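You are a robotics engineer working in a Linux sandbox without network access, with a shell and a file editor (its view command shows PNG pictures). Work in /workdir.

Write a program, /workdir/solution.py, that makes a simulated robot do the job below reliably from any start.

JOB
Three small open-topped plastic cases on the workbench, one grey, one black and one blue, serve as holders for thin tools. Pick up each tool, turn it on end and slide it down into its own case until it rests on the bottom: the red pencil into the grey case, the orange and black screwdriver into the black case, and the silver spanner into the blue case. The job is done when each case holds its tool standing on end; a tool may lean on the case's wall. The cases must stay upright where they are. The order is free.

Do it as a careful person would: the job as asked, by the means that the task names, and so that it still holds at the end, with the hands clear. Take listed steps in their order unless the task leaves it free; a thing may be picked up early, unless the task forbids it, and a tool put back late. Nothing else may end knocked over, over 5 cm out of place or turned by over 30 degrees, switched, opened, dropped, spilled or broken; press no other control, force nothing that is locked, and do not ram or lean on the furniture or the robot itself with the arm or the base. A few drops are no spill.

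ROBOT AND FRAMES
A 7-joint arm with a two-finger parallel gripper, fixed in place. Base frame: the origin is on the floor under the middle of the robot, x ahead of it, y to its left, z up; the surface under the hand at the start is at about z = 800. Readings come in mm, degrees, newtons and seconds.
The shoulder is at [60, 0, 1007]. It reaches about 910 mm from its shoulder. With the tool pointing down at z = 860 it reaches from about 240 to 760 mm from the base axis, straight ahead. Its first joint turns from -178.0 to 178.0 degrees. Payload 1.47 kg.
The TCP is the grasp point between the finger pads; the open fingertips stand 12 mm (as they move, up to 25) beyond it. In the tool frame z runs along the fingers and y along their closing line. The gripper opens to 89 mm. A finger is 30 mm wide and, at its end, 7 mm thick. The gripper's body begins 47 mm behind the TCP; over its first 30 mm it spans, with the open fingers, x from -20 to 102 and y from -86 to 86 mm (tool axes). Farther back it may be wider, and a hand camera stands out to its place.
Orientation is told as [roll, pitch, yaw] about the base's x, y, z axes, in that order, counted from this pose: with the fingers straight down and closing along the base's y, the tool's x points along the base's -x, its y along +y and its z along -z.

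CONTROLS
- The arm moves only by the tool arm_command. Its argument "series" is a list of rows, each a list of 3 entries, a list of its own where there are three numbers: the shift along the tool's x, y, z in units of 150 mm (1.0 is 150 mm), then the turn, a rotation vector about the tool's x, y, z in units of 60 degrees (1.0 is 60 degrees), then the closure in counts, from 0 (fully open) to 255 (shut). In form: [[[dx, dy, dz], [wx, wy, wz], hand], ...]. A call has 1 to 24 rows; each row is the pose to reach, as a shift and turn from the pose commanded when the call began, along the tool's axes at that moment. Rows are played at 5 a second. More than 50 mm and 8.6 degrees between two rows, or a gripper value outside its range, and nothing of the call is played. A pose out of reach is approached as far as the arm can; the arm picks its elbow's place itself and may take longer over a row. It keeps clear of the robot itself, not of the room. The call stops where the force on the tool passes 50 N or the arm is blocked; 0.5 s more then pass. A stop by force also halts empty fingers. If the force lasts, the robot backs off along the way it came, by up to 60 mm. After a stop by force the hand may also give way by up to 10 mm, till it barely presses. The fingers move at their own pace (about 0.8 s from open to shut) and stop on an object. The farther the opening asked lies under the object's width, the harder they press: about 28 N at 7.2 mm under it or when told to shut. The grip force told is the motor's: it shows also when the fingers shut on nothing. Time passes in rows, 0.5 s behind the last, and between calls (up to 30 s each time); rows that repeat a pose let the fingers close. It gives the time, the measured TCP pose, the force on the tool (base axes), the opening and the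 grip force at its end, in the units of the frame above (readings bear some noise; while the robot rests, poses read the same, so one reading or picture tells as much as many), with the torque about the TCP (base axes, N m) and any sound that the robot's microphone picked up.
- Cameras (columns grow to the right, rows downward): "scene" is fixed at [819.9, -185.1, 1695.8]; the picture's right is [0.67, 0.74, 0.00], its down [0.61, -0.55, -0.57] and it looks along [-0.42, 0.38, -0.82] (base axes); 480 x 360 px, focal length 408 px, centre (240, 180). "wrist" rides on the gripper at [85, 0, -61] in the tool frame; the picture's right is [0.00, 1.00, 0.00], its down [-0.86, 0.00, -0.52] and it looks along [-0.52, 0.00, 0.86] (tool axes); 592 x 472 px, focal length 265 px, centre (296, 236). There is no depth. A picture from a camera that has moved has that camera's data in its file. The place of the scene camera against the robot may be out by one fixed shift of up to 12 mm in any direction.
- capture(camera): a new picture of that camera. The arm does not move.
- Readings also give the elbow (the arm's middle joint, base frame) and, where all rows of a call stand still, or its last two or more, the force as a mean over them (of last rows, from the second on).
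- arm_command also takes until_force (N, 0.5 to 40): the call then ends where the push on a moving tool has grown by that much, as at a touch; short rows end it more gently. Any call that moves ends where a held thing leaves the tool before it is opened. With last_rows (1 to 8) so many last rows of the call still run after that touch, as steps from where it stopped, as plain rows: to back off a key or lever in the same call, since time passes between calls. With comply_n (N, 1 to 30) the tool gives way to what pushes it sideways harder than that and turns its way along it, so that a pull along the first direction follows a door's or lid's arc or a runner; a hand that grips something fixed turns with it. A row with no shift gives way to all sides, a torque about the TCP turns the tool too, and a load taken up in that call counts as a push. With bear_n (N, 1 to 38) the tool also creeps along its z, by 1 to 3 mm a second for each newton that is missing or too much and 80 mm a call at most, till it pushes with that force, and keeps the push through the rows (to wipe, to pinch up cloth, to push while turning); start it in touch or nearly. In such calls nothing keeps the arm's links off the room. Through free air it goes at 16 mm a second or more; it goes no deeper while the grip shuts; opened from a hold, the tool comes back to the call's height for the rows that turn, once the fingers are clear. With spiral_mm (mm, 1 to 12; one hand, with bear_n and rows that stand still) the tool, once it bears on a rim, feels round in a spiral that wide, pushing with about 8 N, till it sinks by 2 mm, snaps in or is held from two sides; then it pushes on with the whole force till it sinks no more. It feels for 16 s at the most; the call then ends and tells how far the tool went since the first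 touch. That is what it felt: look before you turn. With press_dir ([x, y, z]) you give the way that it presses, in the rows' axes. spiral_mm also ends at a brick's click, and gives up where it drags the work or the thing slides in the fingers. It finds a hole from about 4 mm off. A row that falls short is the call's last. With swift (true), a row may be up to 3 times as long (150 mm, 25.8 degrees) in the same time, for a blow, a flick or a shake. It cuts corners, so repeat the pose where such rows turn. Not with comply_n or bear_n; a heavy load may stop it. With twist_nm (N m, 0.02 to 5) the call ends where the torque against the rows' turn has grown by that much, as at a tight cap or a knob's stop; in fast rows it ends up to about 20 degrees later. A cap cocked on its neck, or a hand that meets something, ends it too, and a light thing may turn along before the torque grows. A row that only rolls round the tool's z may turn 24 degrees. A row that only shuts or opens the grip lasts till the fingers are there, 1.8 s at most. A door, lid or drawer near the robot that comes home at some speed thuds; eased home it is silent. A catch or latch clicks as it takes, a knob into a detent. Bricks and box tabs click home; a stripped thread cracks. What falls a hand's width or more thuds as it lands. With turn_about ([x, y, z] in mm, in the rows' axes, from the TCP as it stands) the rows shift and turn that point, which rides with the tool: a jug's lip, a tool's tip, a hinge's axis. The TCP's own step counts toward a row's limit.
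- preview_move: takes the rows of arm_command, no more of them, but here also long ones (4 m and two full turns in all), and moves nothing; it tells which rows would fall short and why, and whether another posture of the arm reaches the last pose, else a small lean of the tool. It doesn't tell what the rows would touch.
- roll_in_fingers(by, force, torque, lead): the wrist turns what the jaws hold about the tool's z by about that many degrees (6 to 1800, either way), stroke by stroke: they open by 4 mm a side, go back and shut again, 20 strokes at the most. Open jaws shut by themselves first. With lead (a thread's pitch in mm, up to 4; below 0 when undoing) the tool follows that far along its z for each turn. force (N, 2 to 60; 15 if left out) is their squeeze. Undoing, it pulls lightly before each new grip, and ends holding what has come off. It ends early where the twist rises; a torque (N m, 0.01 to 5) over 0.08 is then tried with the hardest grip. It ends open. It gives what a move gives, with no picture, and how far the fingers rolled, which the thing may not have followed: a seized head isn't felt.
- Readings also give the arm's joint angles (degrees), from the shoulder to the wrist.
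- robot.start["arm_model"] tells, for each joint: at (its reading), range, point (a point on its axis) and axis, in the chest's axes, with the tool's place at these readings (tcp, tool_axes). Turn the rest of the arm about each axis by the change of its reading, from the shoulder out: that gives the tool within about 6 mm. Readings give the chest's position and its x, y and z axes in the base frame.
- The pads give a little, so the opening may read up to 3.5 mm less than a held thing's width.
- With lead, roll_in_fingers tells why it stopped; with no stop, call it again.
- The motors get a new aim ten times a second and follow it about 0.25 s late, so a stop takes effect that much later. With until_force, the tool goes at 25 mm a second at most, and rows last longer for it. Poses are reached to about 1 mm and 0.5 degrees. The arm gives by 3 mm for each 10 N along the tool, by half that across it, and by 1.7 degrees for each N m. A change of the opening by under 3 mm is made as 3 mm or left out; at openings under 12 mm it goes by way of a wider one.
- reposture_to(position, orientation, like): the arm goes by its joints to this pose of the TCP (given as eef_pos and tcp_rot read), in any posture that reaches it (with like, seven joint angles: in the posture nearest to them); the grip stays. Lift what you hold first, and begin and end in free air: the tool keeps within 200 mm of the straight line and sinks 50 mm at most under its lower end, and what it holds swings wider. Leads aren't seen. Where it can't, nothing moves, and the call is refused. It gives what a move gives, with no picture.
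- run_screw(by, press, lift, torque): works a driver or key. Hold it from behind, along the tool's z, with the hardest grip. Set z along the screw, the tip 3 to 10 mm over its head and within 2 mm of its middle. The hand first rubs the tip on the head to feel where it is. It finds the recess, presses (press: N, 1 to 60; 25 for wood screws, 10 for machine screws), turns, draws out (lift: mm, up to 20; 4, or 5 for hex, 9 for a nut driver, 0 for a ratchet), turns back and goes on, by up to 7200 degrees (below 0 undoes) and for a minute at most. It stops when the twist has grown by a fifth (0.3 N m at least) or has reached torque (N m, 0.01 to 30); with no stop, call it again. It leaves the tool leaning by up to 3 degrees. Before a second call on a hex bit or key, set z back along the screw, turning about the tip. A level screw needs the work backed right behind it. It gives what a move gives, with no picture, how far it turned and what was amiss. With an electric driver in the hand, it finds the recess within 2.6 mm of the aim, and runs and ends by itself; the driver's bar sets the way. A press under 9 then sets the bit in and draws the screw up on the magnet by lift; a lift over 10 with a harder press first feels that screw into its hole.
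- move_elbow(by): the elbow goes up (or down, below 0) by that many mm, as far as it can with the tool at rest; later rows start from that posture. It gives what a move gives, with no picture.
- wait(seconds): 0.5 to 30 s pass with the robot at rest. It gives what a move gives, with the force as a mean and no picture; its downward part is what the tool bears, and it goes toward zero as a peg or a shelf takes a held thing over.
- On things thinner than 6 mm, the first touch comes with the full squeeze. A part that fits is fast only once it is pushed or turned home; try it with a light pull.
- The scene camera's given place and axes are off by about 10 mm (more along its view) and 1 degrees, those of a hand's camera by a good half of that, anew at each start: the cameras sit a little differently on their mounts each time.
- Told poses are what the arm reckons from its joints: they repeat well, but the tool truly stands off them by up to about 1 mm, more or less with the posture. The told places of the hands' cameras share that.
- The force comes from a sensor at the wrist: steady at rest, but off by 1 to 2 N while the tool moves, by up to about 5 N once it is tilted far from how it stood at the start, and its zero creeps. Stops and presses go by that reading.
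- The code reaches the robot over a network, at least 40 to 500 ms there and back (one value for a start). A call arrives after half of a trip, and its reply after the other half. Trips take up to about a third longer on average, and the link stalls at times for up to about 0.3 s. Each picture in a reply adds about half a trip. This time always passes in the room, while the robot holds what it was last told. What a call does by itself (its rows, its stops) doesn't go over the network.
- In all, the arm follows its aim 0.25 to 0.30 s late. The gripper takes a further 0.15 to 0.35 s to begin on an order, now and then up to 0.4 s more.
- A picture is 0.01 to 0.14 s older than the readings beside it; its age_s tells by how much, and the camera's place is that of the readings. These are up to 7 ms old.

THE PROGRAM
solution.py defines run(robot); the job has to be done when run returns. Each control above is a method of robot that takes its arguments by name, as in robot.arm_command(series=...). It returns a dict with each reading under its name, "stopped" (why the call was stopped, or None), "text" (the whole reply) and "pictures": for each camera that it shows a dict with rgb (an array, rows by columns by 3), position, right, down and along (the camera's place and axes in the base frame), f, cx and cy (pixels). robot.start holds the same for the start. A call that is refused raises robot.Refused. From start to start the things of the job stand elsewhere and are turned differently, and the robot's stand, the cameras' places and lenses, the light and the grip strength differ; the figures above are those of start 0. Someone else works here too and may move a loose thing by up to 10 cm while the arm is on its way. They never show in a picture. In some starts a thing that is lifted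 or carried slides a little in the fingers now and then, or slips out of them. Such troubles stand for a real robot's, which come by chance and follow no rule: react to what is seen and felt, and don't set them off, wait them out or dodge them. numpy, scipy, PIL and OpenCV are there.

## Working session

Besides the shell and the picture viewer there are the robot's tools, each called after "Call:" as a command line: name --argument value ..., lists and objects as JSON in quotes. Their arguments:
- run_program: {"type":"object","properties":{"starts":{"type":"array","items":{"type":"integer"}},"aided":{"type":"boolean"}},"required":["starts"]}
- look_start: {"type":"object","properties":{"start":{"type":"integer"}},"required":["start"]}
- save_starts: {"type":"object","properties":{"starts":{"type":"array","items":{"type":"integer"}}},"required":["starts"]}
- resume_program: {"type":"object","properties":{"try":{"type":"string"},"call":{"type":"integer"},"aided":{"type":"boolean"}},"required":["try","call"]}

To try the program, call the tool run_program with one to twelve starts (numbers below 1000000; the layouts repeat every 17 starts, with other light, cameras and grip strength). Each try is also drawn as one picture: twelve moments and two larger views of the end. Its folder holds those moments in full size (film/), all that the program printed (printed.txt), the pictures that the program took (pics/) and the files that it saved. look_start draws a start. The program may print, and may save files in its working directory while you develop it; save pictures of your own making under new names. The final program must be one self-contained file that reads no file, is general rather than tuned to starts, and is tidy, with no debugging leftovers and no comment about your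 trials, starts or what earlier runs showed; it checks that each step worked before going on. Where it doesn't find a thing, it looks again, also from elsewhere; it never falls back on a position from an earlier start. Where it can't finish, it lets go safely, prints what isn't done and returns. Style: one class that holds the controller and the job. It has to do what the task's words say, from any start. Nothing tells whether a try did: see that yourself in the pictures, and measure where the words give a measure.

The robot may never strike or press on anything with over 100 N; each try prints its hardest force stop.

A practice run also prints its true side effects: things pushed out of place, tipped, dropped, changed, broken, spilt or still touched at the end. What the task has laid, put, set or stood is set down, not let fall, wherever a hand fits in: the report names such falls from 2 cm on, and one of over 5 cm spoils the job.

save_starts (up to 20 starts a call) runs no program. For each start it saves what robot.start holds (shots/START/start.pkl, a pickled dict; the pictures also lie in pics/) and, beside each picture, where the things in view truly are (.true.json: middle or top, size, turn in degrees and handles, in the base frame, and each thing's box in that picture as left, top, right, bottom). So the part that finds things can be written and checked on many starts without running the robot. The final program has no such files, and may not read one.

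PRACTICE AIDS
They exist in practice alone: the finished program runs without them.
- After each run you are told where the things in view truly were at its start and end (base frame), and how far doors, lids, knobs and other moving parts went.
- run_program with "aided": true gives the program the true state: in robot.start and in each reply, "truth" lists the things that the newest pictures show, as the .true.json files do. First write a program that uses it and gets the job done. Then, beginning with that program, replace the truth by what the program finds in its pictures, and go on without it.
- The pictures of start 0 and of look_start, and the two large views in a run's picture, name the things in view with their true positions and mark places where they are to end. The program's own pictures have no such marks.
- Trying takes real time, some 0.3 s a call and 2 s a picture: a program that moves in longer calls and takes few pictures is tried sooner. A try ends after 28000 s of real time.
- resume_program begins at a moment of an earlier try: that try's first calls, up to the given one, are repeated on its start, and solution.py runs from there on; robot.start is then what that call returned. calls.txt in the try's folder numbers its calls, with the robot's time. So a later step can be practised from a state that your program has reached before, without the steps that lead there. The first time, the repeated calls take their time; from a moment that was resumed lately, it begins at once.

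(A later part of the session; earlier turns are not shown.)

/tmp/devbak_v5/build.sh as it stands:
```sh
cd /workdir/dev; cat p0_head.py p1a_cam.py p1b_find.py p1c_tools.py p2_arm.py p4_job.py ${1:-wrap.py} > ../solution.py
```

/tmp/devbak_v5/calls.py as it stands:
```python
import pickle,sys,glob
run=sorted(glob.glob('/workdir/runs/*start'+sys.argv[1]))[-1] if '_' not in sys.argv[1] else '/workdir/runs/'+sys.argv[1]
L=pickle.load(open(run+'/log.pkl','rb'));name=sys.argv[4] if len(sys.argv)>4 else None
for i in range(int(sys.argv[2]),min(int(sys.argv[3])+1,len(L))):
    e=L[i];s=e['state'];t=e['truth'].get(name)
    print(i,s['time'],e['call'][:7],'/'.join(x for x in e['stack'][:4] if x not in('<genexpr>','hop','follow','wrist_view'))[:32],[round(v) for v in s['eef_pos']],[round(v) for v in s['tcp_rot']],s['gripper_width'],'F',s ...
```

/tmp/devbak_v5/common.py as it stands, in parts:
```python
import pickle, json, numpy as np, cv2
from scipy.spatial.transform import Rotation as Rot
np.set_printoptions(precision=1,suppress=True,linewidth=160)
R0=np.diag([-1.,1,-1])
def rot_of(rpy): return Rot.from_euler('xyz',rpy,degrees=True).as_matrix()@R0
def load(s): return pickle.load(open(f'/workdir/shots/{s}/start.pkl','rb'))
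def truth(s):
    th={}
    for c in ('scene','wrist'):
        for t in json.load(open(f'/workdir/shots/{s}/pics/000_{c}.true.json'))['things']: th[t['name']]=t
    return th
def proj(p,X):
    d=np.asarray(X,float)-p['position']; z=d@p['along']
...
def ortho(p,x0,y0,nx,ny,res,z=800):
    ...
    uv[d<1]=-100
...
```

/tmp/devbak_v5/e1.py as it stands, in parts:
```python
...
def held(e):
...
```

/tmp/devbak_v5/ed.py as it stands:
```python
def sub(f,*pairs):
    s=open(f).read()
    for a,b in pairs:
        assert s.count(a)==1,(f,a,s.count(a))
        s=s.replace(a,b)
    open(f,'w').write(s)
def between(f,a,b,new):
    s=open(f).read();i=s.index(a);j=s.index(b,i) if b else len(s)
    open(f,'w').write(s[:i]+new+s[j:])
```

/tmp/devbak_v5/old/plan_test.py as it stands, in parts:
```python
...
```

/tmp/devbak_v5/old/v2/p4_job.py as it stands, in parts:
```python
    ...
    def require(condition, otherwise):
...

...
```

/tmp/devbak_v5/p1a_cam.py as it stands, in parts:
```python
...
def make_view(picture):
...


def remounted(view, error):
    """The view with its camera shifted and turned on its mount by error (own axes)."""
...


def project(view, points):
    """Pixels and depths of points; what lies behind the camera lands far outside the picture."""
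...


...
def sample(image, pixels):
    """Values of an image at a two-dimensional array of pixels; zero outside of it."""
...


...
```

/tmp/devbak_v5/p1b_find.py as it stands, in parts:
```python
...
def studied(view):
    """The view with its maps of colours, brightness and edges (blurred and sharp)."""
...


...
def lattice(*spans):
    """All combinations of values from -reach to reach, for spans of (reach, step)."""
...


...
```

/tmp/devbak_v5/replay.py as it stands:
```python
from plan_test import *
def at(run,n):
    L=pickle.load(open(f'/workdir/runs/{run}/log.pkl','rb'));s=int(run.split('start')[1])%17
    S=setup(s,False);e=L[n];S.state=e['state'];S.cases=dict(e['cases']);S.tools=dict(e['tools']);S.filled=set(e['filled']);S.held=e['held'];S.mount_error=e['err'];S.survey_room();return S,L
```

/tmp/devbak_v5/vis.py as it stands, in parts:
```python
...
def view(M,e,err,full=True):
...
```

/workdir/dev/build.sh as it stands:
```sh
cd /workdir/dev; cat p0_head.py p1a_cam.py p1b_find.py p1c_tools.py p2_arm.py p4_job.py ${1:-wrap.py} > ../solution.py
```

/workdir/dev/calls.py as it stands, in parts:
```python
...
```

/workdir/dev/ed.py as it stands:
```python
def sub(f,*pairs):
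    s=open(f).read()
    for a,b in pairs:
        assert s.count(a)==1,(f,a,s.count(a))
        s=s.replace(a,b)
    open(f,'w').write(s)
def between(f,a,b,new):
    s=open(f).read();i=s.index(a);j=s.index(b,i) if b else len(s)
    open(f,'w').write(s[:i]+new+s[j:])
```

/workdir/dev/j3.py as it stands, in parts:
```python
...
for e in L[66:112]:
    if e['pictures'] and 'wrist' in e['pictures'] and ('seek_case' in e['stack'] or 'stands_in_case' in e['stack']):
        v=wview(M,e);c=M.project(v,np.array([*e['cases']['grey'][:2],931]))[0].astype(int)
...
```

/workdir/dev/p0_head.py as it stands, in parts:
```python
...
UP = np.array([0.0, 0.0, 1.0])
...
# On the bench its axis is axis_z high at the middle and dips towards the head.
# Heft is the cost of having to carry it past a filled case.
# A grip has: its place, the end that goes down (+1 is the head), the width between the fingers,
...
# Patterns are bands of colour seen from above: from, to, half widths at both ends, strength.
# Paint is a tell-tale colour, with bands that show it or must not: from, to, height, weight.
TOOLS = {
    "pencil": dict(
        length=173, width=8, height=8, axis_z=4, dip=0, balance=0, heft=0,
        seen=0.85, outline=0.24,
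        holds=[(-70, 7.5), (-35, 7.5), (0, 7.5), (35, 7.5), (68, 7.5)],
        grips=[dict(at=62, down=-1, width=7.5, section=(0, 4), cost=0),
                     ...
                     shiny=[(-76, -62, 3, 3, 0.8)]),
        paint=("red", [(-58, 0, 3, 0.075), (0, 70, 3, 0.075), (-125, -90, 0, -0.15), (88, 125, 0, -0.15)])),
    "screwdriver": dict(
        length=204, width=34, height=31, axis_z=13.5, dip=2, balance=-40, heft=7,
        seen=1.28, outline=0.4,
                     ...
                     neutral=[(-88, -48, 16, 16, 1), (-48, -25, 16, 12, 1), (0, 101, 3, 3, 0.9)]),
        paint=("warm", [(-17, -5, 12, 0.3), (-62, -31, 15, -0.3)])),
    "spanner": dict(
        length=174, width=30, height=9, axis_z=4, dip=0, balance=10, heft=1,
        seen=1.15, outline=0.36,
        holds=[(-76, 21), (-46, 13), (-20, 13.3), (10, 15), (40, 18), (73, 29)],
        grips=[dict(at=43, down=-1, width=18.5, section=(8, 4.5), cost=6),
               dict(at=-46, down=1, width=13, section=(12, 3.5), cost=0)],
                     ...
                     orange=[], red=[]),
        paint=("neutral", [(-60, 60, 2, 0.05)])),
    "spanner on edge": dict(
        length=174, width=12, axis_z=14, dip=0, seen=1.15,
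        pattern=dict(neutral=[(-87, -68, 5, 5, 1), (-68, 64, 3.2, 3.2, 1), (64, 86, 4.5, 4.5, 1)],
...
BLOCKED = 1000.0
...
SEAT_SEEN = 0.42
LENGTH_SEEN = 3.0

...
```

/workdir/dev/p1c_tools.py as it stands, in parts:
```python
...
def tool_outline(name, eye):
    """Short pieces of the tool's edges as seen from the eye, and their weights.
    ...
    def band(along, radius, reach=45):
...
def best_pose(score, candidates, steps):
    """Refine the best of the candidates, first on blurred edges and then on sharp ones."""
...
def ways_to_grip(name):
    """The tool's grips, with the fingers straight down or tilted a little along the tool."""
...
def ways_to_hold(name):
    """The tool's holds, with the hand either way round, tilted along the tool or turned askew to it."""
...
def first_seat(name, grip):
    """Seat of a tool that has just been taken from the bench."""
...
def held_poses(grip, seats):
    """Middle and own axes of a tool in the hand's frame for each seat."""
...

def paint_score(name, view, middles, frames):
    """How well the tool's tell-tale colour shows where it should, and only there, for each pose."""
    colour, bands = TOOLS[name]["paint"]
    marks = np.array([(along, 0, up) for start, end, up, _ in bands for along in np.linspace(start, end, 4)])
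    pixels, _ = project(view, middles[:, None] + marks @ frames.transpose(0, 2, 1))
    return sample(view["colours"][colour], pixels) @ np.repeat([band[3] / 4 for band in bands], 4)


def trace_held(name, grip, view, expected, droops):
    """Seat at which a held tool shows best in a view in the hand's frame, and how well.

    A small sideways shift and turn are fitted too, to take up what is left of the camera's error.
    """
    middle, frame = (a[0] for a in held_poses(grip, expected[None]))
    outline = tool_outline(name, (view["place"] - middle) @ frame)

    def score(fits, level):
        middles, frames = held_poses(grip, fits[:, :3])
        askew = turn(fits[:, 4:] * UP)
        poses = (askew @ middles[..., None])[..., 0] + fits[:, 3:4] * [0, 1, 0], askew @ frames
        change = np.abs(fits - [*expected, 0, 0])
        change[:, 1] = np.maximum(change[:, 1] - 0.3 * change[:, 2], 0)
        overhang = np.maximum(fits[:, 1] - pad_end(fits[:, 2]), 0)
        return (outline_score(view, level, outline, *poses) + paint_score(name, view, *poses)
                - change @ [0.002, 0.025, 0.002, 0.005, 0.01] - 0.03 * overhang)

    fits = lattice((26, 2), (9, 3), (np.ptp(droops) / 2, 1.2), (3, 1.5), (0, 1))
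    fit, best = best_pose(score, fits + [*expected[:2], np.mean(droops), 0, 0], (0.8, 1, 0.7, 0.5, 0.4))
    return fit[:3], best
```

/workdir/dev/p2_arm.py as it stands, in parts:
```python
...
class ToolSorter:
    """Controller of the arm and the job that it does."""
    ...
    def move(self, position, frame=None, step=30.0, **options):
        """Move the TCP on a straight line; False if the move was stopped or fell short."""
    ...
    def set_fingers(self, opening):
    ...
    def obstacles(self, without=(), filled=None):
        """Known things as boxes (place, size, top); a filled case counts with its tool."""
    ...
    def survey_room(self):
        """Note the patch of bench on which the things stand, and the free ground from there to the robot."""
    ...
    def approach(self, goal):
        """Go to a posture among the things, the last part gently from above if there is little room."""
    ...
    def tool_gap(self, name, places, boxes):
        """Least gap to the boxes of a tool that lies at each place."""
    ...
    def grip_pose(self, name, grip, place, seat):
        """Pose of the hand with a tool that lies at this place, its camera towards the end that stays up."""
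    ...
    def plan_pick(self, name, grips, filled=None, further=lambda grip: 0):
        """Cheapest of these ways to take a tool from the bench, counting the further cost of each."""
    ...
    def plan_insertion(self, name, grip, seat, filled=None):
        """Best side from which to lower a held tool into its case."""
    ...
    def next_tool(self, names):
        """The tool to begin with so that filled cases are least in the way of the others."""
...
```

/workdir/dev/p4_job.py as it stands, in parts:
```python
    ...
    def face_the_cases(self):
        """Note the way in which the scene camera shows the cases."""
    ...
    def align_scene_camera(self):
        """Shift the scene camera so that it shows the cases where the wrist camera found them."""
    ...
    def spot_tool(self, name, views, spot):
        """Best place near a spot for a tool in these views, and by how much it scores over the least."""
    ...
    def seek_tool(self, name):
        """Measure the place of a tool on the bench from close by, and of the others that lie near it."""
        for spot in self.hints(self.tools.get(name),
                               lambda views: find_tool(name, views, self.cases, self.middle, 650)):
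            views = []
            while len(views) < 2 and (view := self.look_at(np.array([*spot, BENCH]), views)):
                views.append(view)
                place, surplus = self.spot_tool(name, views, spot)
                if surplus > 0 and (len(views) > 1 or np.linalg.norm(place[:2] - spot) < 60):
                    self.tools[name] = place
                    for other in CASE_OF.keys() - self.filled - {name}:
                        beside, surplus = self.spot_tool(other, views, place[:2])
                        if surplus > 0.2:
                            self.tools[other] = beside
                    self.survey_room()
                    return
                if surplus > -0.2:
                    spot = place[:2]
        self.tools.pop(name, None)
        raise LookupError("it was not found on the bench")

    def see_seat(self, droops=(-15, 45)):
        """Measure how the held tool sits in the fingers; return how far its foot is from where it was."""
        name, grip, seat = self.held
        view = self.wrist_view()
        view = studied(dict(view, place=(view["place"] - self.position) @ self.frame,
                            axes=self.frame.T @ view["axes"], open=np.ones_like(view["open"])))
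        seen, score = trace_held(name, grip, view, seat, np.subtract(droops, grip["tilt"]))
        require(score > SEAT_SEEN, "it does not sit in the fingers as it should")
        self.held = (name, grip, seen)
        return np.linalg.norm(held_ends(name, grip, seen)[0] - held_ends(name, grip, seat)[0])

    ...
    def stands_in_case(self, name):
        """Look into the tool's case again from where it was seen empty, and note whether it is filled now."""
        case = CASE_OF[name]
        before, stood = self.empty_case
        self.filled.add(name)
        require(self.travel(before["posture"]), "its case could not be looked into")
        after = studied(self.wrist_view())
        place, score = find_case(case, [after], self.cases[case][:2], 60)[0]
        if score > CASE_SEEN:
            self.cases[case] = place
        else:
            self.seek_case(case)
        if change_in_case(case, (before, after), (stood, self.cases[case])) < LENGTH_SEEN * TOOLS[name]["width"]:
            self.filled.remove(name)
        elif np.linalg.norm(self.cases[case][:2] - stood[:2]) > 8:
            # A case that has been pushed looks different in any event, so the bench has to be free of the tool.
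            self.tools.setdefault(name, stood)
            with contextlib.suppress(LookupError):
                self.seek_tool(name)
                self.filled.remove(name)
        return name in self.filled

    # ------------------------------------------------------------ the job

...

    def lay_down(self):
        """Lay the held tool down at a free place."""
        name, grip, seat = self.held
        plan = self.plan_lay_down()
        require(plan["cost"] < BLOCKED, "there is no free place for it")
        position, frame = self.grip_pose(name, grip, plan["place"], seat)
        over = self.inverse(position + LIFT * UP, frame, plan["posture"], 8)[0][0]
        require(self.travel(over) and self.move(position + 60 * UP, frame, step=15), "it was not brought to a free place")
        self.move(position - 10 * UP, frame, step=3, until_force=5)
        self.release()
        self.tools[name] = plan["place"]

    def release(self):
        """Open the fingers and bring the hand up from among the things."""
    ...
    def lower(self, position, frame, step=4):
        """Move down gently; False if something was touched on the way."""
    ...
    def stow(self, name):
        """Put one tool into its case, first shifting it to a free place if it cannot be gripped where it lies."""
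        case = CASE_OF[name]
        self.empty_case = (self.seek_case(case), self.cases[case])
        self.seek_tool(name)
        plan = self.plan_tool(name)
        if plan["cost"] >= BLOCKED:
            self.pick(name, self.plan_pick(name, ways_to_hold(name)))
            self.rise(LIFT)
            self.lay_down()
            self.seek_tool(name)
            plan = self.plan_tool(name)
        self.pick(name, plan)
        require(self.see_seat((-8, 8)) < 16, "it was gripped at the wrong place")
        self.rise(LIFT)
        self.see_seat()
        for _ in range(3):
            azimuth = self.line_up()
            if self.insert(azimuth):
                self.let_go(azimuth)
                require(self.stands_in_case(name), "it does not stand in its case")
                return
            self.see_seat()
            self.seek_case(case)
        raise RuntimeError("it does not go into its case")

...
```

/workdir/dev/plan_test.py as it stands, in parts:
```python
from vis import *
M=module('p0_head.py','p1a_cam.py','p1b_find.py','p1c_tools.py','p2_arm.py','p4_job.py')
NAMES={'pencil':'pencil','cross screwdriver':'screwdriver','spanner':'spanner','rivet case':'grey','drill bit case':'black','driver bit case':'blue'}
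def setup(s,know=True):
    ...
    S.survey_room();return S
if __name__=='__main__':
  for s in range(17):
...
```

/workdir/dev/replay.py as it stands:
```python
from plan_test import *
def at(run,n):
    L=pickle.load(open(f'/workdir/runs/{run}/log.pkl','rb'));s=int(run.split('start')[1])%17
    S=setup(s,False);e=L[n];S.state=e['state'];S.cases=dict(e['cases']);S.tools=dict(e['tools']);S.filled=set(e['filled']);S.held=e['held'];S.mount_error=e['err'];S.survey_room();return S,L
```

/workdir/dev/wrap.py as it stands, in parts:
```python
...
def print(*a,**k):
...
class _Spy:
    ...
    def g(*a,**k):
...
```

View /workdir/view/a.png

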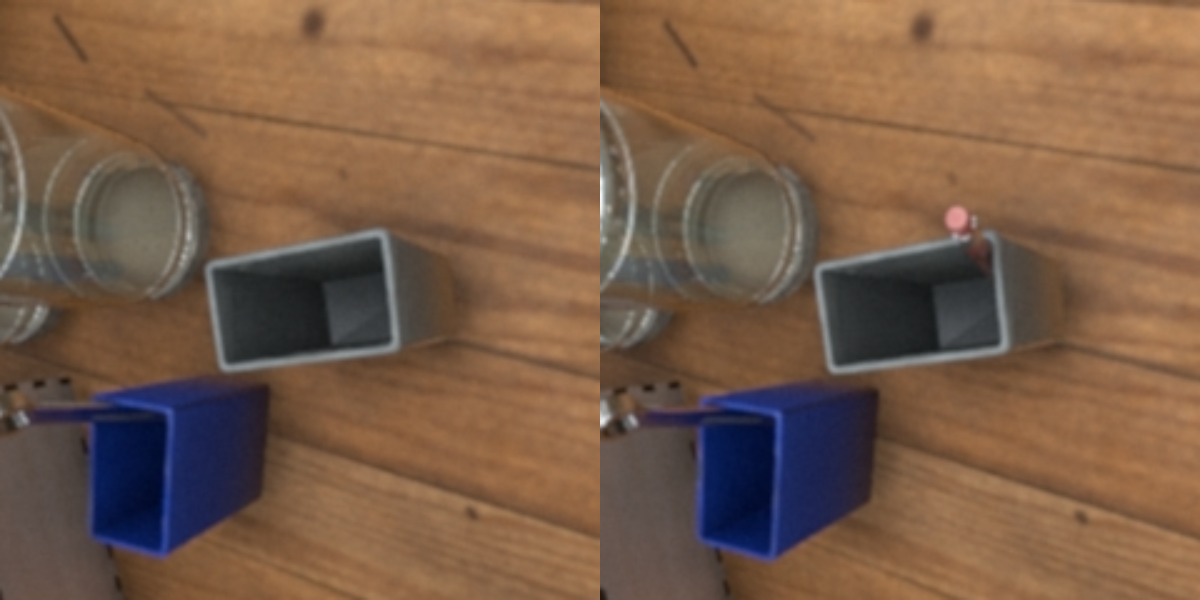

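```bash
cd /workdir/dev; cat > j4.py <<'E'
from ed import *
sub('p0_head.py',('axis_z=14, dip=0, seen=1.15','axis_z=14, dip=0, seen=1.5'),('LENGTH_SEEN = 3.0','LENGTH_SEEN = 1.5'))
sub('p4_job.py',('''                if surplus > -0.2:
                    spot = place[:2]
''','''                if surplus > -0.2:
                    spot = place[:2]
                if name == "spanner" and surplus <= 0:
                    place, surplus = self.spot_tool("spanner on edge", views, spot)
                    if surplus > 0:
                        self.tip_over(name, place)
                        raise RuntimeError("it stood on its edge and had to be tipped over")
'''),
('''            self.tools.setdefault(name, stood)
            with contextlib.suppress(LookupError):
                self.seek_tool(name)
                self.filled.remove(name)
''','''            self.tools.setdefault(name, stood)
            self.filled.remove(name)
            try:
                self.seek_tool(name)
            except LookupError:
                self.filled.add(name)
'''),
('''    def lay_down(self):
''','''    def tip_over(self, name, place):
        """Put the open fingers astride a tool that stands on its edge and push it over to its freer side."""
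        self.tools[name] = place
        plan = self.plan_pick(name, [way for way in ways_to_hold(name) if not way["skew"] and abs(way["at"]) < 50])
        require(plan["cost"] < BLOCKED, "it stands on its edge out of reach")
        position, frame = self.grip_pose(name, plan["grip"], place, first_seat(name, plan["grip"]))
        side = max(frame[:, 1], -frame[:, 1],
                   key=lambda way: self.tool_gap(name, place + 50 * way * [1, 1, 0], self.obstacles([name])))
        self.set_fingers(plan["opening"])
        if self.approach(plan["posture"]) and self.lower(position + 10 * UP, frame):
            self.move(self.position + (plan["opening"] / 2 + 14) * side, step=4, until_force=4)
        self.release()

    def lay_down(self):
'''))
E
python j4.py; cat > j5.py <<'E'
from plan_test import *
import sys
for s in map(int,sys.argv[1:]):
    S=setup(s);left=list(M.CASE_OF);order=[]
    while left:
        n=S.next_tool(left);left.remove(n);order.append(n[:3])
        if n=='spanner':
            out=''
            for at in (-46,43):
                gs=[g for g in M.ways_to_grip(n) if g['at']==at]
                p=S.plan_pick(n,gs);g=p.get('grip') or gs[0];i=S.plan_insertion(n,g,M.first_seat(n,g))
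                out+=' | %d tilt %d pick %.1f ins %.1f'%(at,g['tilt'],p['cost']-g['cost'],i['cost'])
        S.filled.add(n)
    print(s,order,out,flush=True)
E
export OMP_NUM_THREADS=1 OPENBLAS_NUM_THREADS=1; (python j5.py 0 1 2 3 4 5 6 7 8 > /tmp/a.txt & python j5.py 9 10 11 12 13 14 15 16 > /tmp/b.txt; wait); cat /tmp/a.txt /tmp/b.txt; grep -h "trace_held spanner 4[03]" ../runs/01[2-6]*/dev.txt | awk '{print $5}' | sort | uniq -c;  for d in ../runs/01[2-6]*; do grep -h "trace_held spanner 4[03]" $d/dev.txt | tail -1 | sed 's/.*spanner//' | cut -c1-34 | tr '\n' ';'; done
```

```text
0 ['scr', 'spa', 'pen']  | -46 tilt 0 pick 2.0 ins 2.5 | 43 tilt -15 pick 4.6 ins 1.3
1 ['scr', 'spa', 'pen']  | -46 tilt 0 pick 2.2 ins 0.7 | 43 tilt 0 pick 0.1 ins 0.7
2 ['scr', 'spa', 'pen']  | -46 tilt 0 pick 1.1 ins 0.5 | 43 tilt 0 pick 0.1 ins 0.4
3 ['scr', 'spa', 'pen']  | -46 tilt 0 pick 0.7 ins 0.5 | 43 tilt 0 pick 2.1 ins 0.5
4 ['scr', 'spa', 'pen']  | -46 tilt 8 pick 4.3 ins 0.8 | 43 tilt 0 pick 0.3 ins 0.6
5 ['scr', 'spa', 'pen']  | -46 tilt 0 pick 0.1 ins 1.1 | 43 tilt 0 pick 994.0 ins 0.7
6 ['scr', 'spa', 'pen']  | -46 tilt 0 pick 7.3 ins 0.4 | 43 tilt 0 pick 0.5 ins 0.4
7 ['scr', 'spa', 'pen']  | -46 tilt 0 pick 2.0 ins 0.7 | 43 tilt 0 pick 0.1 ins 0.5
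8 ['scr', 'spa', 'pen']  | -46 tilt 0 pick 0.1 ins 0.4 | 43 tilt 0 pick 0.2 ins 0.3
9 ['scr', 'pen', 'spa']  | -46 tilt 0 pick 0.1 ins 6.2 | 43 tilt 0 pick 0.2 ins 4.8
10 ['scr', 'spa', 'pen']  | -46 tilt 0 pick 0.1 ins 1.2 | 43 tilt 0 pick 0.3 ins 1.1
11 ['scr', 'spa', 'pen']  | -46 tilt 0 pick 1000.0 ins 2.7 | 43 tilt 0 pick 0.2 ins 1.7
12 ['scr', 'spa', 'pen']  | -46 tilt 0 pick 7.8 ins 0.8 | 43 tilt 0 pick 0.0 ins 1.2
13 ['scr', 'spa', 'pen']  | -46 tilt 0 pick 0.1 ins 0.8 | 43 tilt 0 pick 0.4 ins 0.7
14 ['spa', 'pen', 'scr']  | -46 tilt 0 pick 0.2 ins 2.2 | 43 tilt 0 pick 0.1 ins 2.3
15 ['scr', 'spa', 'pen']  | -46 tilt 0 pick 2.5 ins 2.6 | 43 tilt 0 pick 0.1 ins 1.3
16 ['scr', 'spa', 'pen']  | -46 tilt 0 pick 0.2 ins 0.3 | 43 tilt 0 pick 4.0 ins 0.3
     78 40
     14 43
 40 seat [ 5.9 30.3 -1.6 29.6] 0.6; 40 seat [-0.3 22.8  0.2 -0.5] 0.6; 40 seat [10.9 18.9  0.8  0.2] 0.5; 40 seat [ 0.4 22.1 -2.4  0.2] 0.6; 40 seat [ 0.7 19.3 -1.8  0.9] 0.6; 40 seat [-1.3 24.2 -1.8  8.9] 0.5; 40 seat [ 3.  19.7  4.4] 0.76 err; 40 seat [ 8.9 30.  30.9] 0.64 err; 40 seat [ 3.7 20.6  0.7] 0.73 err; 40 seat [ 4.3 25.3 27. ] 0.83 err; 40 seat [ 1.1 19.6  2.8] 0.74 err; 40 seat [ 1.1 20.5  0.5] 0.60 err; 40 seat [ 6.1 20.   1.8] 0.70 err; 40 seat [ 1.3 23.4 14.7] 0.81 err; 40 seat [ 1.3 20.4  3.5] 0.56 err; 40 seat [ 2.4 24.2 16.1] 0.62 err; 40 seat [ 2.4 24.5 15.6] 0.71 err; 40 seat [ 2.5 21.8  4.2] 0.58 err; 40 seat [ 8.1 21.9  3.4] 0.64 err; 40 seat [ 3.9 26.2 19.1] 0.76 err; 40 seat [11.9 21.7  5.8] 0.71 err; 40 seat [ 1.3 19.5  1. ] 0.48 err; 43 seat [ 3.2 24.1 19.3] 0.54 err; 43 seat [ 0.9 20.   0.3] 0.80 err; 43 seat [ 5.7 33.1 37. ] 0.67 err; 43 seat [-1.9 15.  24.1] 0.42 err;
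```

```bash
cd /workdir/dev; cat > j6.py <<'E'
# collect in-hand views
from replay import *
import glob
out=[]
for d in sorted(glob.glob('/workdir/runs/01[4-9]*')):
    L=pickle.load(open(d+'/log.pkl','rb'))
    for e in L:
        if e['pictures'] and 'see_seat' in e['stack'] and e['held'] and len(e['held'][2])==3 and e['held'][0] in e['truth']:
            out.append((d.split('/')[-1],e))
pickle.dump(out,open('/tmp/held.pkl','wb'));print(len(out))
E
cat > j7.py <<'E'
from replay import *
import sys,cv2
np.set_printoptions(precision=1,suppress=True,linewidth=200)
H=pickle.load(open('/tmp/held.pkl','rb'))
def hview(e):
    v=M.remounted(M.make_view(e['pictures']['wrist']),e['err']);p=np.array(e['state']['eef_pos']);F=rot_of(e['state']['tcp_rot'])
    return M.studied(dict(v,place=(v['place']-p)@F,axes=F.T@v['axes'])),p,F
def one(run,e,first):
    name,grip,seat=e['held'];v,p,F=hview(e)
    s,sc=M.trace_held(name,grip,v,seat,np.subtract((-8,8) if first else (-15,45),grip['tilt']))
    err=M.held_poses(grip,s[None])[0][0]-F.T@(e['truth'][name]['centre']-p)
    return s,sc,err,v
if __name__=='__main__':
  part=int(sys.argv[1]);res=[]
  for k,(run,e) in enumerate(H):
    if k%2!=part or (len(sys.argv)>2 and e['held'][0] not in sys.argv[2:]): continue
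    s,sc,err,v=one(run,e,e['state']['eef_pos'][2]<860);res.append(sc)
    if np.abs(err).max()>7.5 or sc<.5: print(run,e['n'],e['held'][0],e['held'][1]['at'],e['held'][2],s,round(sc,2),err,e['truth'][e['held'][0]]['tilt'],flush=True)
  print(len(res),np.percentile(res,[0,5,50])*100)
E
export OMP_NUM_THREADS=1 OPENBLAS_NUM_THREADS=1; python j6.py; time (python j7.py 0 > /tmp/a.txt & python j7.py 1 > /tmp/b.txt; wait); sort /tmp/a.txt /tmp/b.txt
```

```text
392
014_start133 67 pencil -62 [ 0. 22.  0.] [13.2 21.5 -2.3] 0.62 [15.3  0.3 -1.9] 1
014_start140 66 pencil 62 [ 0. 22.  0.] [-0.8 21.7  0.4] 0.68 [-9.7 -0.7  1.3] 96
014_start140 68 pencil 62 [-0.8 21.7  0.4] [-0.5 22.4  2.4] 0.67 [-10.3  -0.8   3. ] 96
014_start140 74 pencil 62 [-0.5 22.4  2.4] [21.  23.2 -0.5] 0.79 [ 8.   1.1 -1.2] 90
014_start140 76 pencil 62 [21.  23.2 -0.5] [21.1 23.3 -0.5] 0.84 [ 8.   0.8 -1.5] 90
014_start144 110 spanner -46 [-0.5 21.7  0.5] [ 1.9 18.9  5.6] 0.5 [-0.5 -0.3 -1.5] 95
014_start146 111 spanner -46 [ 1.3 23.4 -1.8] [-4.6 22.6 -4.3] 0.5 [-4.2 -0.6 -3.1] 92
015_start150 107 pencil -62 [ 0. 22.  0.] [12.2 21.6 -2. ] 0.62 [12.8  0.3 -1.7] 1
015_start158 42 screwdriver 30 [ 1.1 12.7 -0.2] [-23.8  10.4  10.9] 0.76 [-21.6   0.5  10.1] 1
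015_start158 47 screwdriver 30 [-23.8  10.4  10.9] [-26.1  10.4  10.8] 0.9 [-23.7  -0.3  10.4] 80
015_start158 62 screwdriver 30 [-5.  12.4  2.5] [ 2.9  9.5 10.5] 0.9 [19.8  0.4 -8.8] 101
015_start160 73 spanner 40 [ 1.4 19.6  0.8] [ 1.3 19.5  1. ] 0.48 [ 0.8  0.7 -2.3] 90
016_start150 83 pencil -62 [ 0. 22.  0.] [11.6 22.2 -2.2] 0.6 [11.8  0.6 -1.3] 0
016_start150 85 pencil -62 [11.6 22.2 -2.2] [11.6 22.2 -3.7] 0.63 [12.3  0.9 -3. ] 0
016_start161 60 screwdriver 30 [ 2.1 10.4 -0.1] [2.5 9.  2.7] 0.97 [  2.3   0.9 -10.6] 92
016_start165 105 spanner 43 [ 1.2 21.  -0.5] [-1.9 15.  24.1] 0.42 [-13.7   1.  -28.9] 41
016_start167 63 pencil -62 [ 0. 22.  0.] [24.  20.8 -4.1] 0.55 [25.   0.1 -4.4] 1
196 [41.5 62.3 86.5]
196 [47.7 61.9 86.7]
real	4m18.781s
user	7m30.568s
sys	0m44.524s
```

```bash
cd /workdir/dev; cat > j8.py <<'E'
from j7 import *
want=[('016_start167',63),('016_start150',83),('015_start158',42),('016_start165',105)]
ims=[]
for run,e in H:
    if (run,e['n']) in want:
        name,grip,seat=e['held'];s,sc,err,v=one(run,e,e['state']['eef_pos'][2]<860)
        im=cv2.resize(v['rgb'][:,196:396,::-1],None,fx=1.7,fy=1.7)
        mid,fr=(a[0] for a in M.held_poses(grip,s[None]));o,_=M.tool_outline(name,(v['place']-mid)@fr)
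        for a in M.project(v,mid+o.reshape(-1,3)@fr.T)[0][::2]: cv2.circle(im,tuple(np.int32((a-[196,0])*1.7)),1,(0,255,0),-1)
        ims.append(im)
cv2.imwrite('/workdir/view/a.png',np.hstack(ims))
E
export OMP_NUM_THREADS=1 OPENBLAS_NUM_THREADS=1; python j8.py
```

```text
(no output)
```

View /workdir/view/a.png

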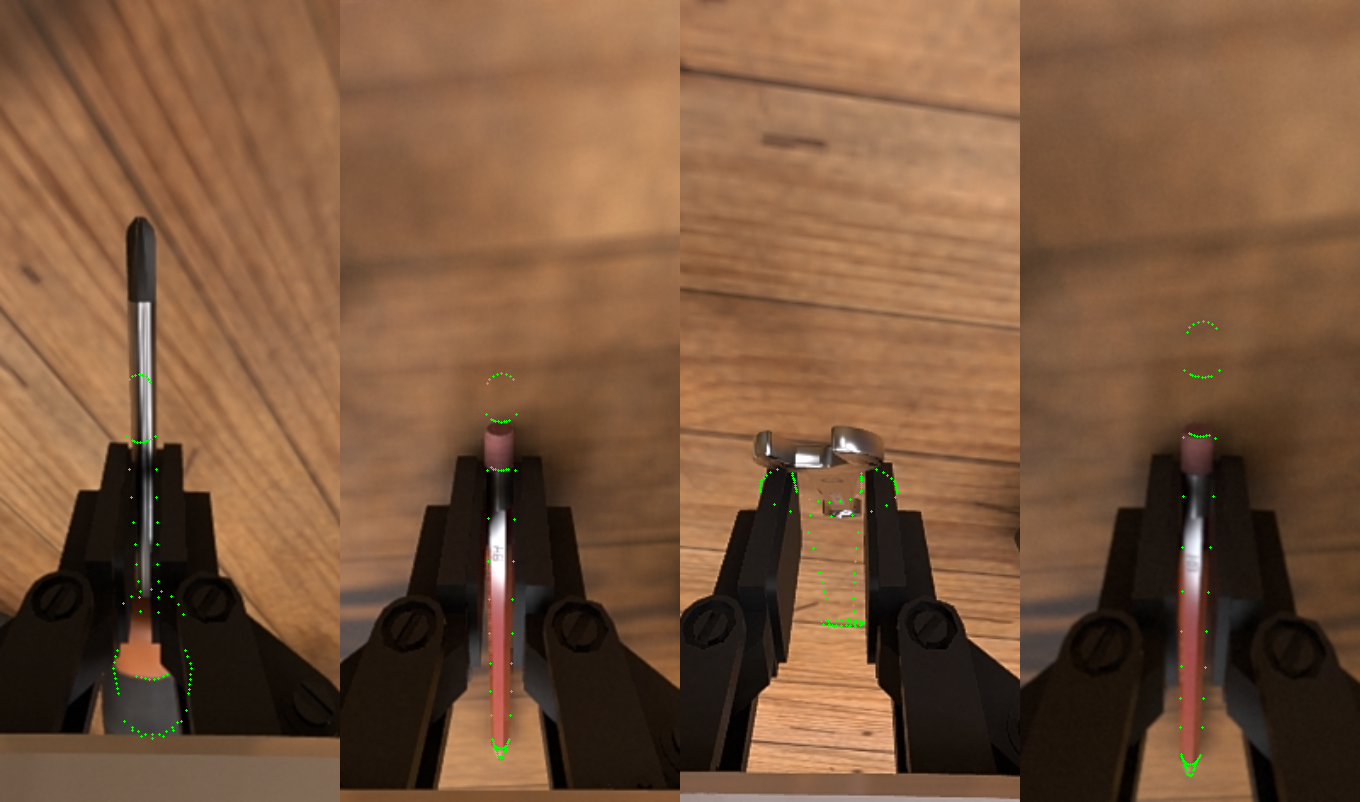

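```bash
cd /workdir/dev; cat > j9.py <<'E'
from ed import *
sub('p0_head.py',('''paint=("red", [(-58, 0, 3, 0.075), (0, 70, 3, 0.075), (-125, -90, 0, -0.15), (88, 125, 0, -0.15)])),''',
'''paint=("red", [(-83, -78, 3, 0.15), (-58, 0, 3, 0.075), (0, 70, 3, 0.075),
                       (-125, -90, 0, -0.15), (88, 125, 0, -0.15)])),'''),
('dict(at=43, down=-1, width=18.5, section=(8, 4.5), cost=6)','dict(at=40, down=-1, width=18, section=(8, 4.5), cost=9)'))
sub('p1c_tools.py',('''    fits = lattice((26, 2), (9, 3), (np.ptp(droops) / 2, 1.2), (3, 1.5), (0, 1))
    fit, best = best_pose(score, fits + [*expected[:2], np.mean(droops), 0, 0], (0.8, 1, 0.7, 0.5, 0.4))
''','''    fits = lattice((26, 2), (9, 3), (np.ptp(droops) / 2, 1.2), (3, 1.5), (0, 1))
    fits += [*expected[:2], np.mean(droops), 0, 0]
    fits[:, 1] += 0.15 * (fits[:, 2] - expected[2])
    fit, best = best_pose(score, fits, (0.8, 1, 0.7, 0.5, 0.4))
'''))
E
python j9.py; export OMP_NUM_THREADS=1 OPENBLAS_NUM_THREADS=1; time (python j7.py 0 > /tmp/a.txt & python j7.py 1 > /tmp/b.txt; wait); sort /tmp/a.txt /tmp/b.txt
```

```text
014_start140 66 pencil 62 [ 0. 22.  0.] [ 0.3 21.4  3.6] 0.79 [-8.4 -0.7  4.4] 96
014_start140 68 pencil 62 [-0.8 21.7  0.4] [19.2 35.8 45.8] 0.8 [22.3 -0.8 44.5] 96
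014_start140 74 pencil 62 [-0.5 22.4  2.4] [20.9 23.2 -0.5] 0.81 [ 7.9  1.1 -1.2] 90
014_start140 76 pencil 62 [21.  23.2 -0.5] [20.6 23.8 -0.7] 0.86 [ 7.6  0.8 -1.1] 90
014_start144 110 spanner -46 [-0.5 21.7  0.5] [ 1.6 19.2  5.5] 0.5 [-0.8 -0.3 -1.2] 95
014_start144 38 pencil 62 [ 5.3 21.1  2. ] [-5.8 35.1 44.9] 0.76 [13.  -0.1 60.9] 88
014_start146 111 spanner -46 [ 1.3 23.4 -1.8] [-4.7 22.7 -4.4] 0.49 [-4.2 -0.6 -3.1] 92
015_start158 42 screwdriver 30 [ 1.1 12.7 -0.2] [-23.4  10.1  11. ] 0.75 [-21.1   0.5   9.8] 1
015_start158 47 screwdriver 30 [-23.8  10.4  10.9] [-26.3  10.6  10.8] 0.89 [-23.9  -0.3  10.5] 80
015_start158 62 screwdriver 30 [-5.  12.4  2.5] [ 2.9  9.4 10.5] 0.89 [19.8  0.4 -8.9] 101
015_start160 73 spanner 40 [ 1.4 19.6  0.8] [ 1.6 19.2  1.1] 0.47 [ 1.1  0.7 -2.6] 90
016_start161 60 screwdriver 30 [ 2.1 10.4 -0.1] [ 3.  10.7  4.8] 0.97 [ 2.9  0.9 -8. ] 92
016_start165 105 spanner 43 [ 1.2 21.  -0.5] [-3.1 15.5 24. ] 0.41 [-14.8   1.  -28. ] 41
196 [40.8 64.3 87.5]
196 [47.4 63.9 88.3]
real	4m19.250s
user	7m43.509s
sys	0m47.747s
```

```bash
cd /workdir/dev; python - <<'E'
from ed import *
sub('p1c_tools.py',('''    fits += [*expected[:2], np.mean(droops), 0, 0]
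    fits[:, 1] += 0.15 * (fits[:, 2] - expected[2])
    fit, best = best_pose(score, fits, (0.8, 1, 0.7, 0.5, 0.4))
''','''    fit, best = best_pose(score, fits + [*expected[:2], np.mean(droops), 0, 0], (0.8, 1, 0.7, 0.5, 0.4))
'''))
E
cat > k1.py <<'E'
from j7 import *
import collections
D=collections.defaultdict(list)
for run,e in H:
    D[e['held'][0],e['held'][1]['at']].append(e['held'][2][2]+e['held'][1]['tilt'])
for k,v in D.items(): print(k,len(v),np.sort(v)[[0,1,2,-4,-3,-2,-1]] if len(v)>6 else v)
for run,e in H:
    if run=='015_start158' and e['held'][0]=='screwdriver':
        name,grip,seat=e['held'];v,p,F=hview(e)
        for dr in((-15,45),(-3,3)):
            s,sc=M.trace_held(name,grip,v,np.array([0,12.7,0]),dr);print(e['n'],dr,s,round(sc,2),M.held_poses(grip,s[None])[0][0]-F.T@(e['truth'][name]['centre']-p))
E
export OMP_NUM_THREADS=1 OPENBLAS_NUM_THREADS=1; python k1.py
```

```text
('screwdriver', 30) 122 [-3.  -2.9 -2.8 10.5 10.6 10.8 10.9]
('spanner', 40) 55 [-1.  -0.8 -0.6 22.6 27.  28.  31. ]
('pencil', -62) 62 [-3.7 -2.3 -2.2  1.2  1.3  1.6  2.3]
('spanner', -46) 72 [-4.3 -1.8 -0.4  4.2  5.6  8.3  8.3]
('pencil', 62) 59 [-3.4 -1.2 -0.9  2.   2.2  2.4  4. ]
('screwdriver', 52) 8 [-2.1 -2.  -2.   0.3  1.8  1.9  7.4]
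('spanner', 43) 14 [-0.6 -0.5 -0.5 12.  19.4 34.  37.5]
40 (-15, 45) [-23.5  10.3  11. ] 0.68 [-21.6   0.4   9.3]
40 (-3, 3) [ 1.1 12.7 -0.2] 0.7 [2.  0.4 1.4]
42 (-15, 45) [-23.7  10.3  11. ] 0.76 [-21.4   0.5  10. ]
42 (-3, 3) [ 0.9 12.7 -0.6] 0.72 [2.2 0.5 1.9]
47 (-15, 45) [-0.5 12.4 -0.3] 0.85 [ 0.8 -0.3  1.6]
47 (-3, 3) [-0.5 12.3 -0.3] 0.85 [ 0.9 -0.3  1.6]
54 (-15, 45) [-5.2 12.5  2.3] 0.92 [1.6 0.3 0.4]
54 (-3, 3) [-5.3 12.7  2.3] 0.92 [1.5 0.3 0.5]
62 (-15, 45) [ 3.   9.5 10.5] 0.91 [19.9  0.4 -8.9]
62 (-3, 3) [ 6.  13.6  3.5] 0.65 [22.4  0.4 -8.2]
64 (-15, 45) [-15.7  15.9  10.5] 1.02 [1.1 0.1 0.3]
64 (-3, 3) [-3.7 17.9  4.8] 0.74 [12.5  0.1 -3.3]
66 (-15, 45) [-16.   15.8  10.4] 0.99 [ 1.5 -0.3  1. ]
66 (-3, 3) [ 8.2 13.1  3. ] 0.63 [25.  -0.3 -9. ]
```

```bash
cd /workdir/dev; python - <<'E'
from ed import *
sub('p0_head.py',('''paint=("red", [(-83, -78, 3, 0.15), (-58, 0, 3, 0.075), (0, 70, 3, 0.075),
                       (-125, -90, 0, -0.15), (88, 125, 0, -0.15)])),''','''paint=dict(red=[(-83, -78, 3, 0.15), (-58, 0, 3, 0.075), (0, 70, 3, 0.075),
                        (-125, -90, 0, -0.15), (88, 125, 0, -0.15)])),'''),
('paint=("warm", [(-17, -5, 12, 0.3), (-62, -31, 15, -0.3)])),','''paint=dict(warm=[(-17, -5, 12, 0.3), (-62, -31, 15, -0.3)],
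                   neutral=[(84, 97, 0, 0.15), (106, 122, 0, -0.15)])),'''),
('paint=("neutral", [(-60, 60, 2, 0.05)])),','paint=dict(neutral=[(-60, 60, 2, 0.05)])),'),
('balance=0, heft=0,','balance=0, heft=0, swing=20,'),('balance=-40, heft=7,','balance=-40, heft=7, swing=35,'),('balance=10, heft=1,','balance=10, heft=1, swing=45,'),
('# Heft is the cost of having to carry it past a filled case.','# Heft is the cost of having to carry it past a filled case, and swing the most that it droops in the hand.'),
('# Paint is a tell-tale colour, with bands that show it or must not','# Paint gives tell-tale colours, with bands that show them or must not'))
between('p1c_tools.py','def paint_score(','def trace_held(','''def paint_score(name, view, middles, frames):
    """How well the tool's tell-tale colours show where they should, and only there, for each pose."""
    total = 0
    for colour, bands in TOOLS[name]["paint"].items():
        marks = np.array([(along, 0, up) for start, end, up, _ in bands for along in np.linspace(start, end, 4)])
        pixels, _ = project(view, middles[:, None] + marks @ frames.transpose(0, 2, 1))
        total = total + sample(view["colours"][colour], pixels) @ np.repeat([band[3] / 4 for band in bands], 4)
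    return total


''')
sub('p4_job.py',('def see_seat(self, droops=(-15, 45)):','def see_seat(self, lying=False):'),
('''        seen, score = trace_held(name, grip, view, seat, np.subtract(droops, grip["tilt"]))
''','''        droops = np.array([-8, 8] if lying else [-15, TOOLS[name]["swing"]]) - grip["tilt"]
        seen, score = trace_held(name, grip, view, seat, droops)
'''),('self.see_seat((-8, 8))','self.see_seat(lying=True)'))
sub('j7.py',("(-15,45)","(-15,M.TOOLS[name]['swing'])"))
E
export OMP_NUM_THREADS=1 OPENBLAS_NUM_THREADS=1; time (python j7.py 0 pencil screwdriver > /tmp/a.txt & python j7.py 1 pencil screwdriver > /tmp/b.txt; wait); sort /tmp/a.txt /tmp/b.txt
```

```text
014_start140 66 pencil 62 [ 0. 22.  0.] [ 0.4 21.3  3.6] 0.79 [-8.3 -0.7  4.3] 96
014_start140 68 pencil 62 [-0.8 21.7  0.4] [-0.5 22.3  2.4] 0.67 [-10.2  -0.8   3. ] 96
014_start140 74 pencil 62 [-0.5 22.4  2.4] [21.  23.2 -0.5] 0.82 [ 8.   1.1 -1.3] 90
014_start140 76 pencil 62 [21.  23.2 -0.5] [20.8 23.5 -0.6] 0.86 [ 7.8  0.8 -1.4] 90
015_start158 47 screwdriver 30 [-23.8  10.4  10.9] [-26.1  10.4  10.9] 0.87 [-23.7  -0.3  10.3] 80
016_start161 60 screwdriver 30 [ 2.1 10.4 -0.1] [ 2.4 10.1  3.2] 0.95 [ 2.3  0.9 -9.3] 92
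125 [60.4 71.  98.5]
126 [61.5 75.4 96.9]
real	2m28.131s
user	4m29.810s
sys	0m19.679s
```

```bash
cd /workdir/dev; cat > mk_resume.py <<'E'
import pickle,sys,numpy as np
from common import load
run,n=sys.argv[1],int(sys.argv[2])
L=pickle.load(open(f'/workdir/runs/{run}/log.pkl','rb'));e=L[n];s0=L[0]['state']
T=lambda d:{k:np.array(v).tolist() for k,v in d.items()}
open('m_resume.py','w').write(f'''
_init=ToolSorter.__init__
def _i(s,r):
    w=r.capture(camera="wrist")["pictures"];w.update(r.capture(camera="scene")["pictures"])
    r.start=dict(r.wait(seconds=0.5),arm_model={s0['arm_model']!r},pictures=w);r.start["chest position"]={s0['chest position']!r}
    _init(s,r)
def _survey(s):
    s.face_the_cases()
    s.mount_error=np.array({np.array(e['err']).tolist()});s.cases={{k:np.array(v) for k,v in {T(e['cases'])!r}.items()}}
    s.tools={{k:np.array(v) for k,v in {T(L[20]['tools'])!r}.items()}};s.survey_room()
    s.tools={{k:np.array(v) for k,v in {T(e['tools'])!r}.items()}};s.filled=set({list(e['filled'])!r});s.survey_room();s.align_scene_camera()
ToolSorter.__init__=_i;ToolSorter.survey=_survey
''')
E
python mk_resume.py 016_start162 238; sh build.sh "wrap.py m_resume.py"; sed -n '236,240p' ../runs/016_start162/calls.txt | cut -c1-120
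```

```text
236 536.8 s arm_command
237 539.4 s arm_command
238 541.6 s reposture_to
239 542.0 s capture
240 544.7 s reposture_to
```

Call:
resume_program --try "016_start162" --call 238 --aided true

```text
start 162: the program ran to its end; ended at 666 s after 58 calls; force stops 0; side effects: none; picture: runs/017_start162/film.png
truly, at the start (base frame, mm): pencil middle [351.0, 408.0, 804.0], turned 81.0 degrees; rivet case middle [795.0, 284.0, 865.0], turned 94.0 degrees; cross screwdriver middle [431.0, 285.0, 815.0], turned -130.0 degrees; drill bit case middle [619.0, 530.0, 853.0], turned -81.0 degrees; spanner middle [573.0, 277.0, 804.0], turned -100.0 degrees; driver bit case middle [701.0, 359.0, 855.0], turned 69.0 degrees
truly, at the end (base frame, mm): pencil middle [826.0, 276.0, 889.0], turned 128.0 degrees; rivet case middle [798.0, 283.0, 865.0], turned 96.0 degrees; cross screwdriver middle [637.0, 551.0, 905.0], turned 49.0 degrees; drill bit case middle [619.0, 531.0, 853.0], turned -81.0 degrees; spanner middle [685.0, 382.0, 890.0], turned -50.0 degrees; driver bit case middle [701.0, 359.0, 855.0], turned 69.0 degrees; feeder jar middle [881.0, 415.0, 886.0], turned -135.0 degrees; feeder jar lid middle [881.0, 415.0, 807.0], turned -135.0 degrees; feeder jar middle [916.0, 523.0, 886.0], turned -135.0 degrees; feeder jar lid middle [916.0, 523.0, 807.0], turned -135.0 degrees
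```

```bash
cd /workdir/dev; grep -v "face_the\|align_sc" ../runs/017_start162/dev.txt | cut -c1-150; python calls.py 162 10 26 spanner; sh build.sh
```

```text
   7 seek_case find_case blue err [1.1 1.1 0.8] 0.81
   10 seek_tool spot_tool spanner err [ 1.7  4.8 -1.8] -0.31
   10 seek_tool spot_tool spanner on edge [613.9 199.5 218.3] 0.09
Setback with the spanner: it stood on its edge and had to be tipped over.
   23 seek_case find_case blue err [-0.8  0.6 -2.4] 0.81
   25 seek_tool spot_tool spanner err [0.7 1.5 0.1] 0.68
   30 pick trace_tool spanner err [-0.1  0.2  0.3] 0.92
   37 see_seat trace_held spanner -46 seat [-2.  21.7  0.5] 0.79 err [-2.5 -0.8  0.5] tilt 1 w 13.6
   39 see_seat trace_held spanner -46 seat [-1.8 21.7  0.5] 0.69 err [-1.6 -1.   0.2] tilt 1 w 13.6
   45 see_seat trace_held spanner -46 seat [-0.2 21.5  1.2] 0.56 err [-3.2 -1.2  1.6] tilt 91 w 12.9
   46 case_has_moved find_case blue err [-4.4 -0.4  0.1] 0.84
   49 insert foot_height 1.0
   58 stands_in_case find_case blue err [-0.6  0.7 -1.9] 0.81
   58 stands_in_case change_in_case spanner 330 tilt 84 z [802.0, 978.0]
The pencil stands in the grey case.
The screwdriver stands in the black case.
The spanner stands in the blue case.
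time 665.3 calls 58 cpu 16.399564148
10 554.5 capture look_at/seek_tool/stow [500, 279, 970] [-8, 19, 140] 88.7 F -0.6  ([613, 201, 812], -143.0, 90)
11 560.0 arm_com set_fingers/tip_over/seek_tool/s [500, 279, 970] [-8, 19, 140] 36.7 F -0.4  
12 562.4 repostu travel [557, 239, 936] [4, 9, 180] 36.7 F -0.5  
13 564.7 repostu travel [606, 194, 896] [0, 0, -141] 36.7 F -0.1  
14 569.2 arm_com move/lower/tip_over/seek_tool [606, 193, 836] [0, 0, -142] 36.7 F -0.4  
15 572.2 arm_com move/tip_over/seek_tool/stow [586, 218, 836] [0, 0, -142] 36.7 F -0.5  
16 574.3 arm_com set_fingers/release/tip_over/see [586, 218, 836] [0, 0, -142] 56.8 F -0.5  
17 577.3 arm_com move/rise/release/tip_over [585, 219, 996] [0, 0, -142] 56.8 F -0.4  
18 579.5 arm_com set_fingers/release/tip_over/see [585, 218, 996] [0, 0, -142] 88.7 F -0.4  
19 581.1 arm_com set_fingers/release/recover/atte [585, 218, 996] [0, 0, -142] 88.7 F -0.3  
20 582.8 arm_com move/rise/release/recover [586, 218, 1016] [0, 0, -142] 88.7 F -0.7  
21 584.3 arm_com set_fingers/release/recover/atte [586, 218, 1016] [0, 0, -142] 88.7 F -0.5  
22 586.4 repostu travel [653, 291, 1073] [0, 27, -126] 88.7 F -0.6  
23 586.4 capture look_at/seek_case/stow [653, 291, 1073] [0, 27, -126] 88.7 F -0.6  ([605, 211, 804], -143.0, 1)
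24 589.9 repostu travel [562, 157, 970] [9, 19, -117] 88.7 F -0.7  
25 589.9 capture look_at/seek_tool/stow [562, 157, 970] [9, 19, -117] 88.7 F -0.7  ([605, 211, 804], -143.0, 1)
26 594.2 arm_com set_fingers/pick/pick/stow [563, 158, 971] [9, 19, -117] 35.7 F -0.4  
```

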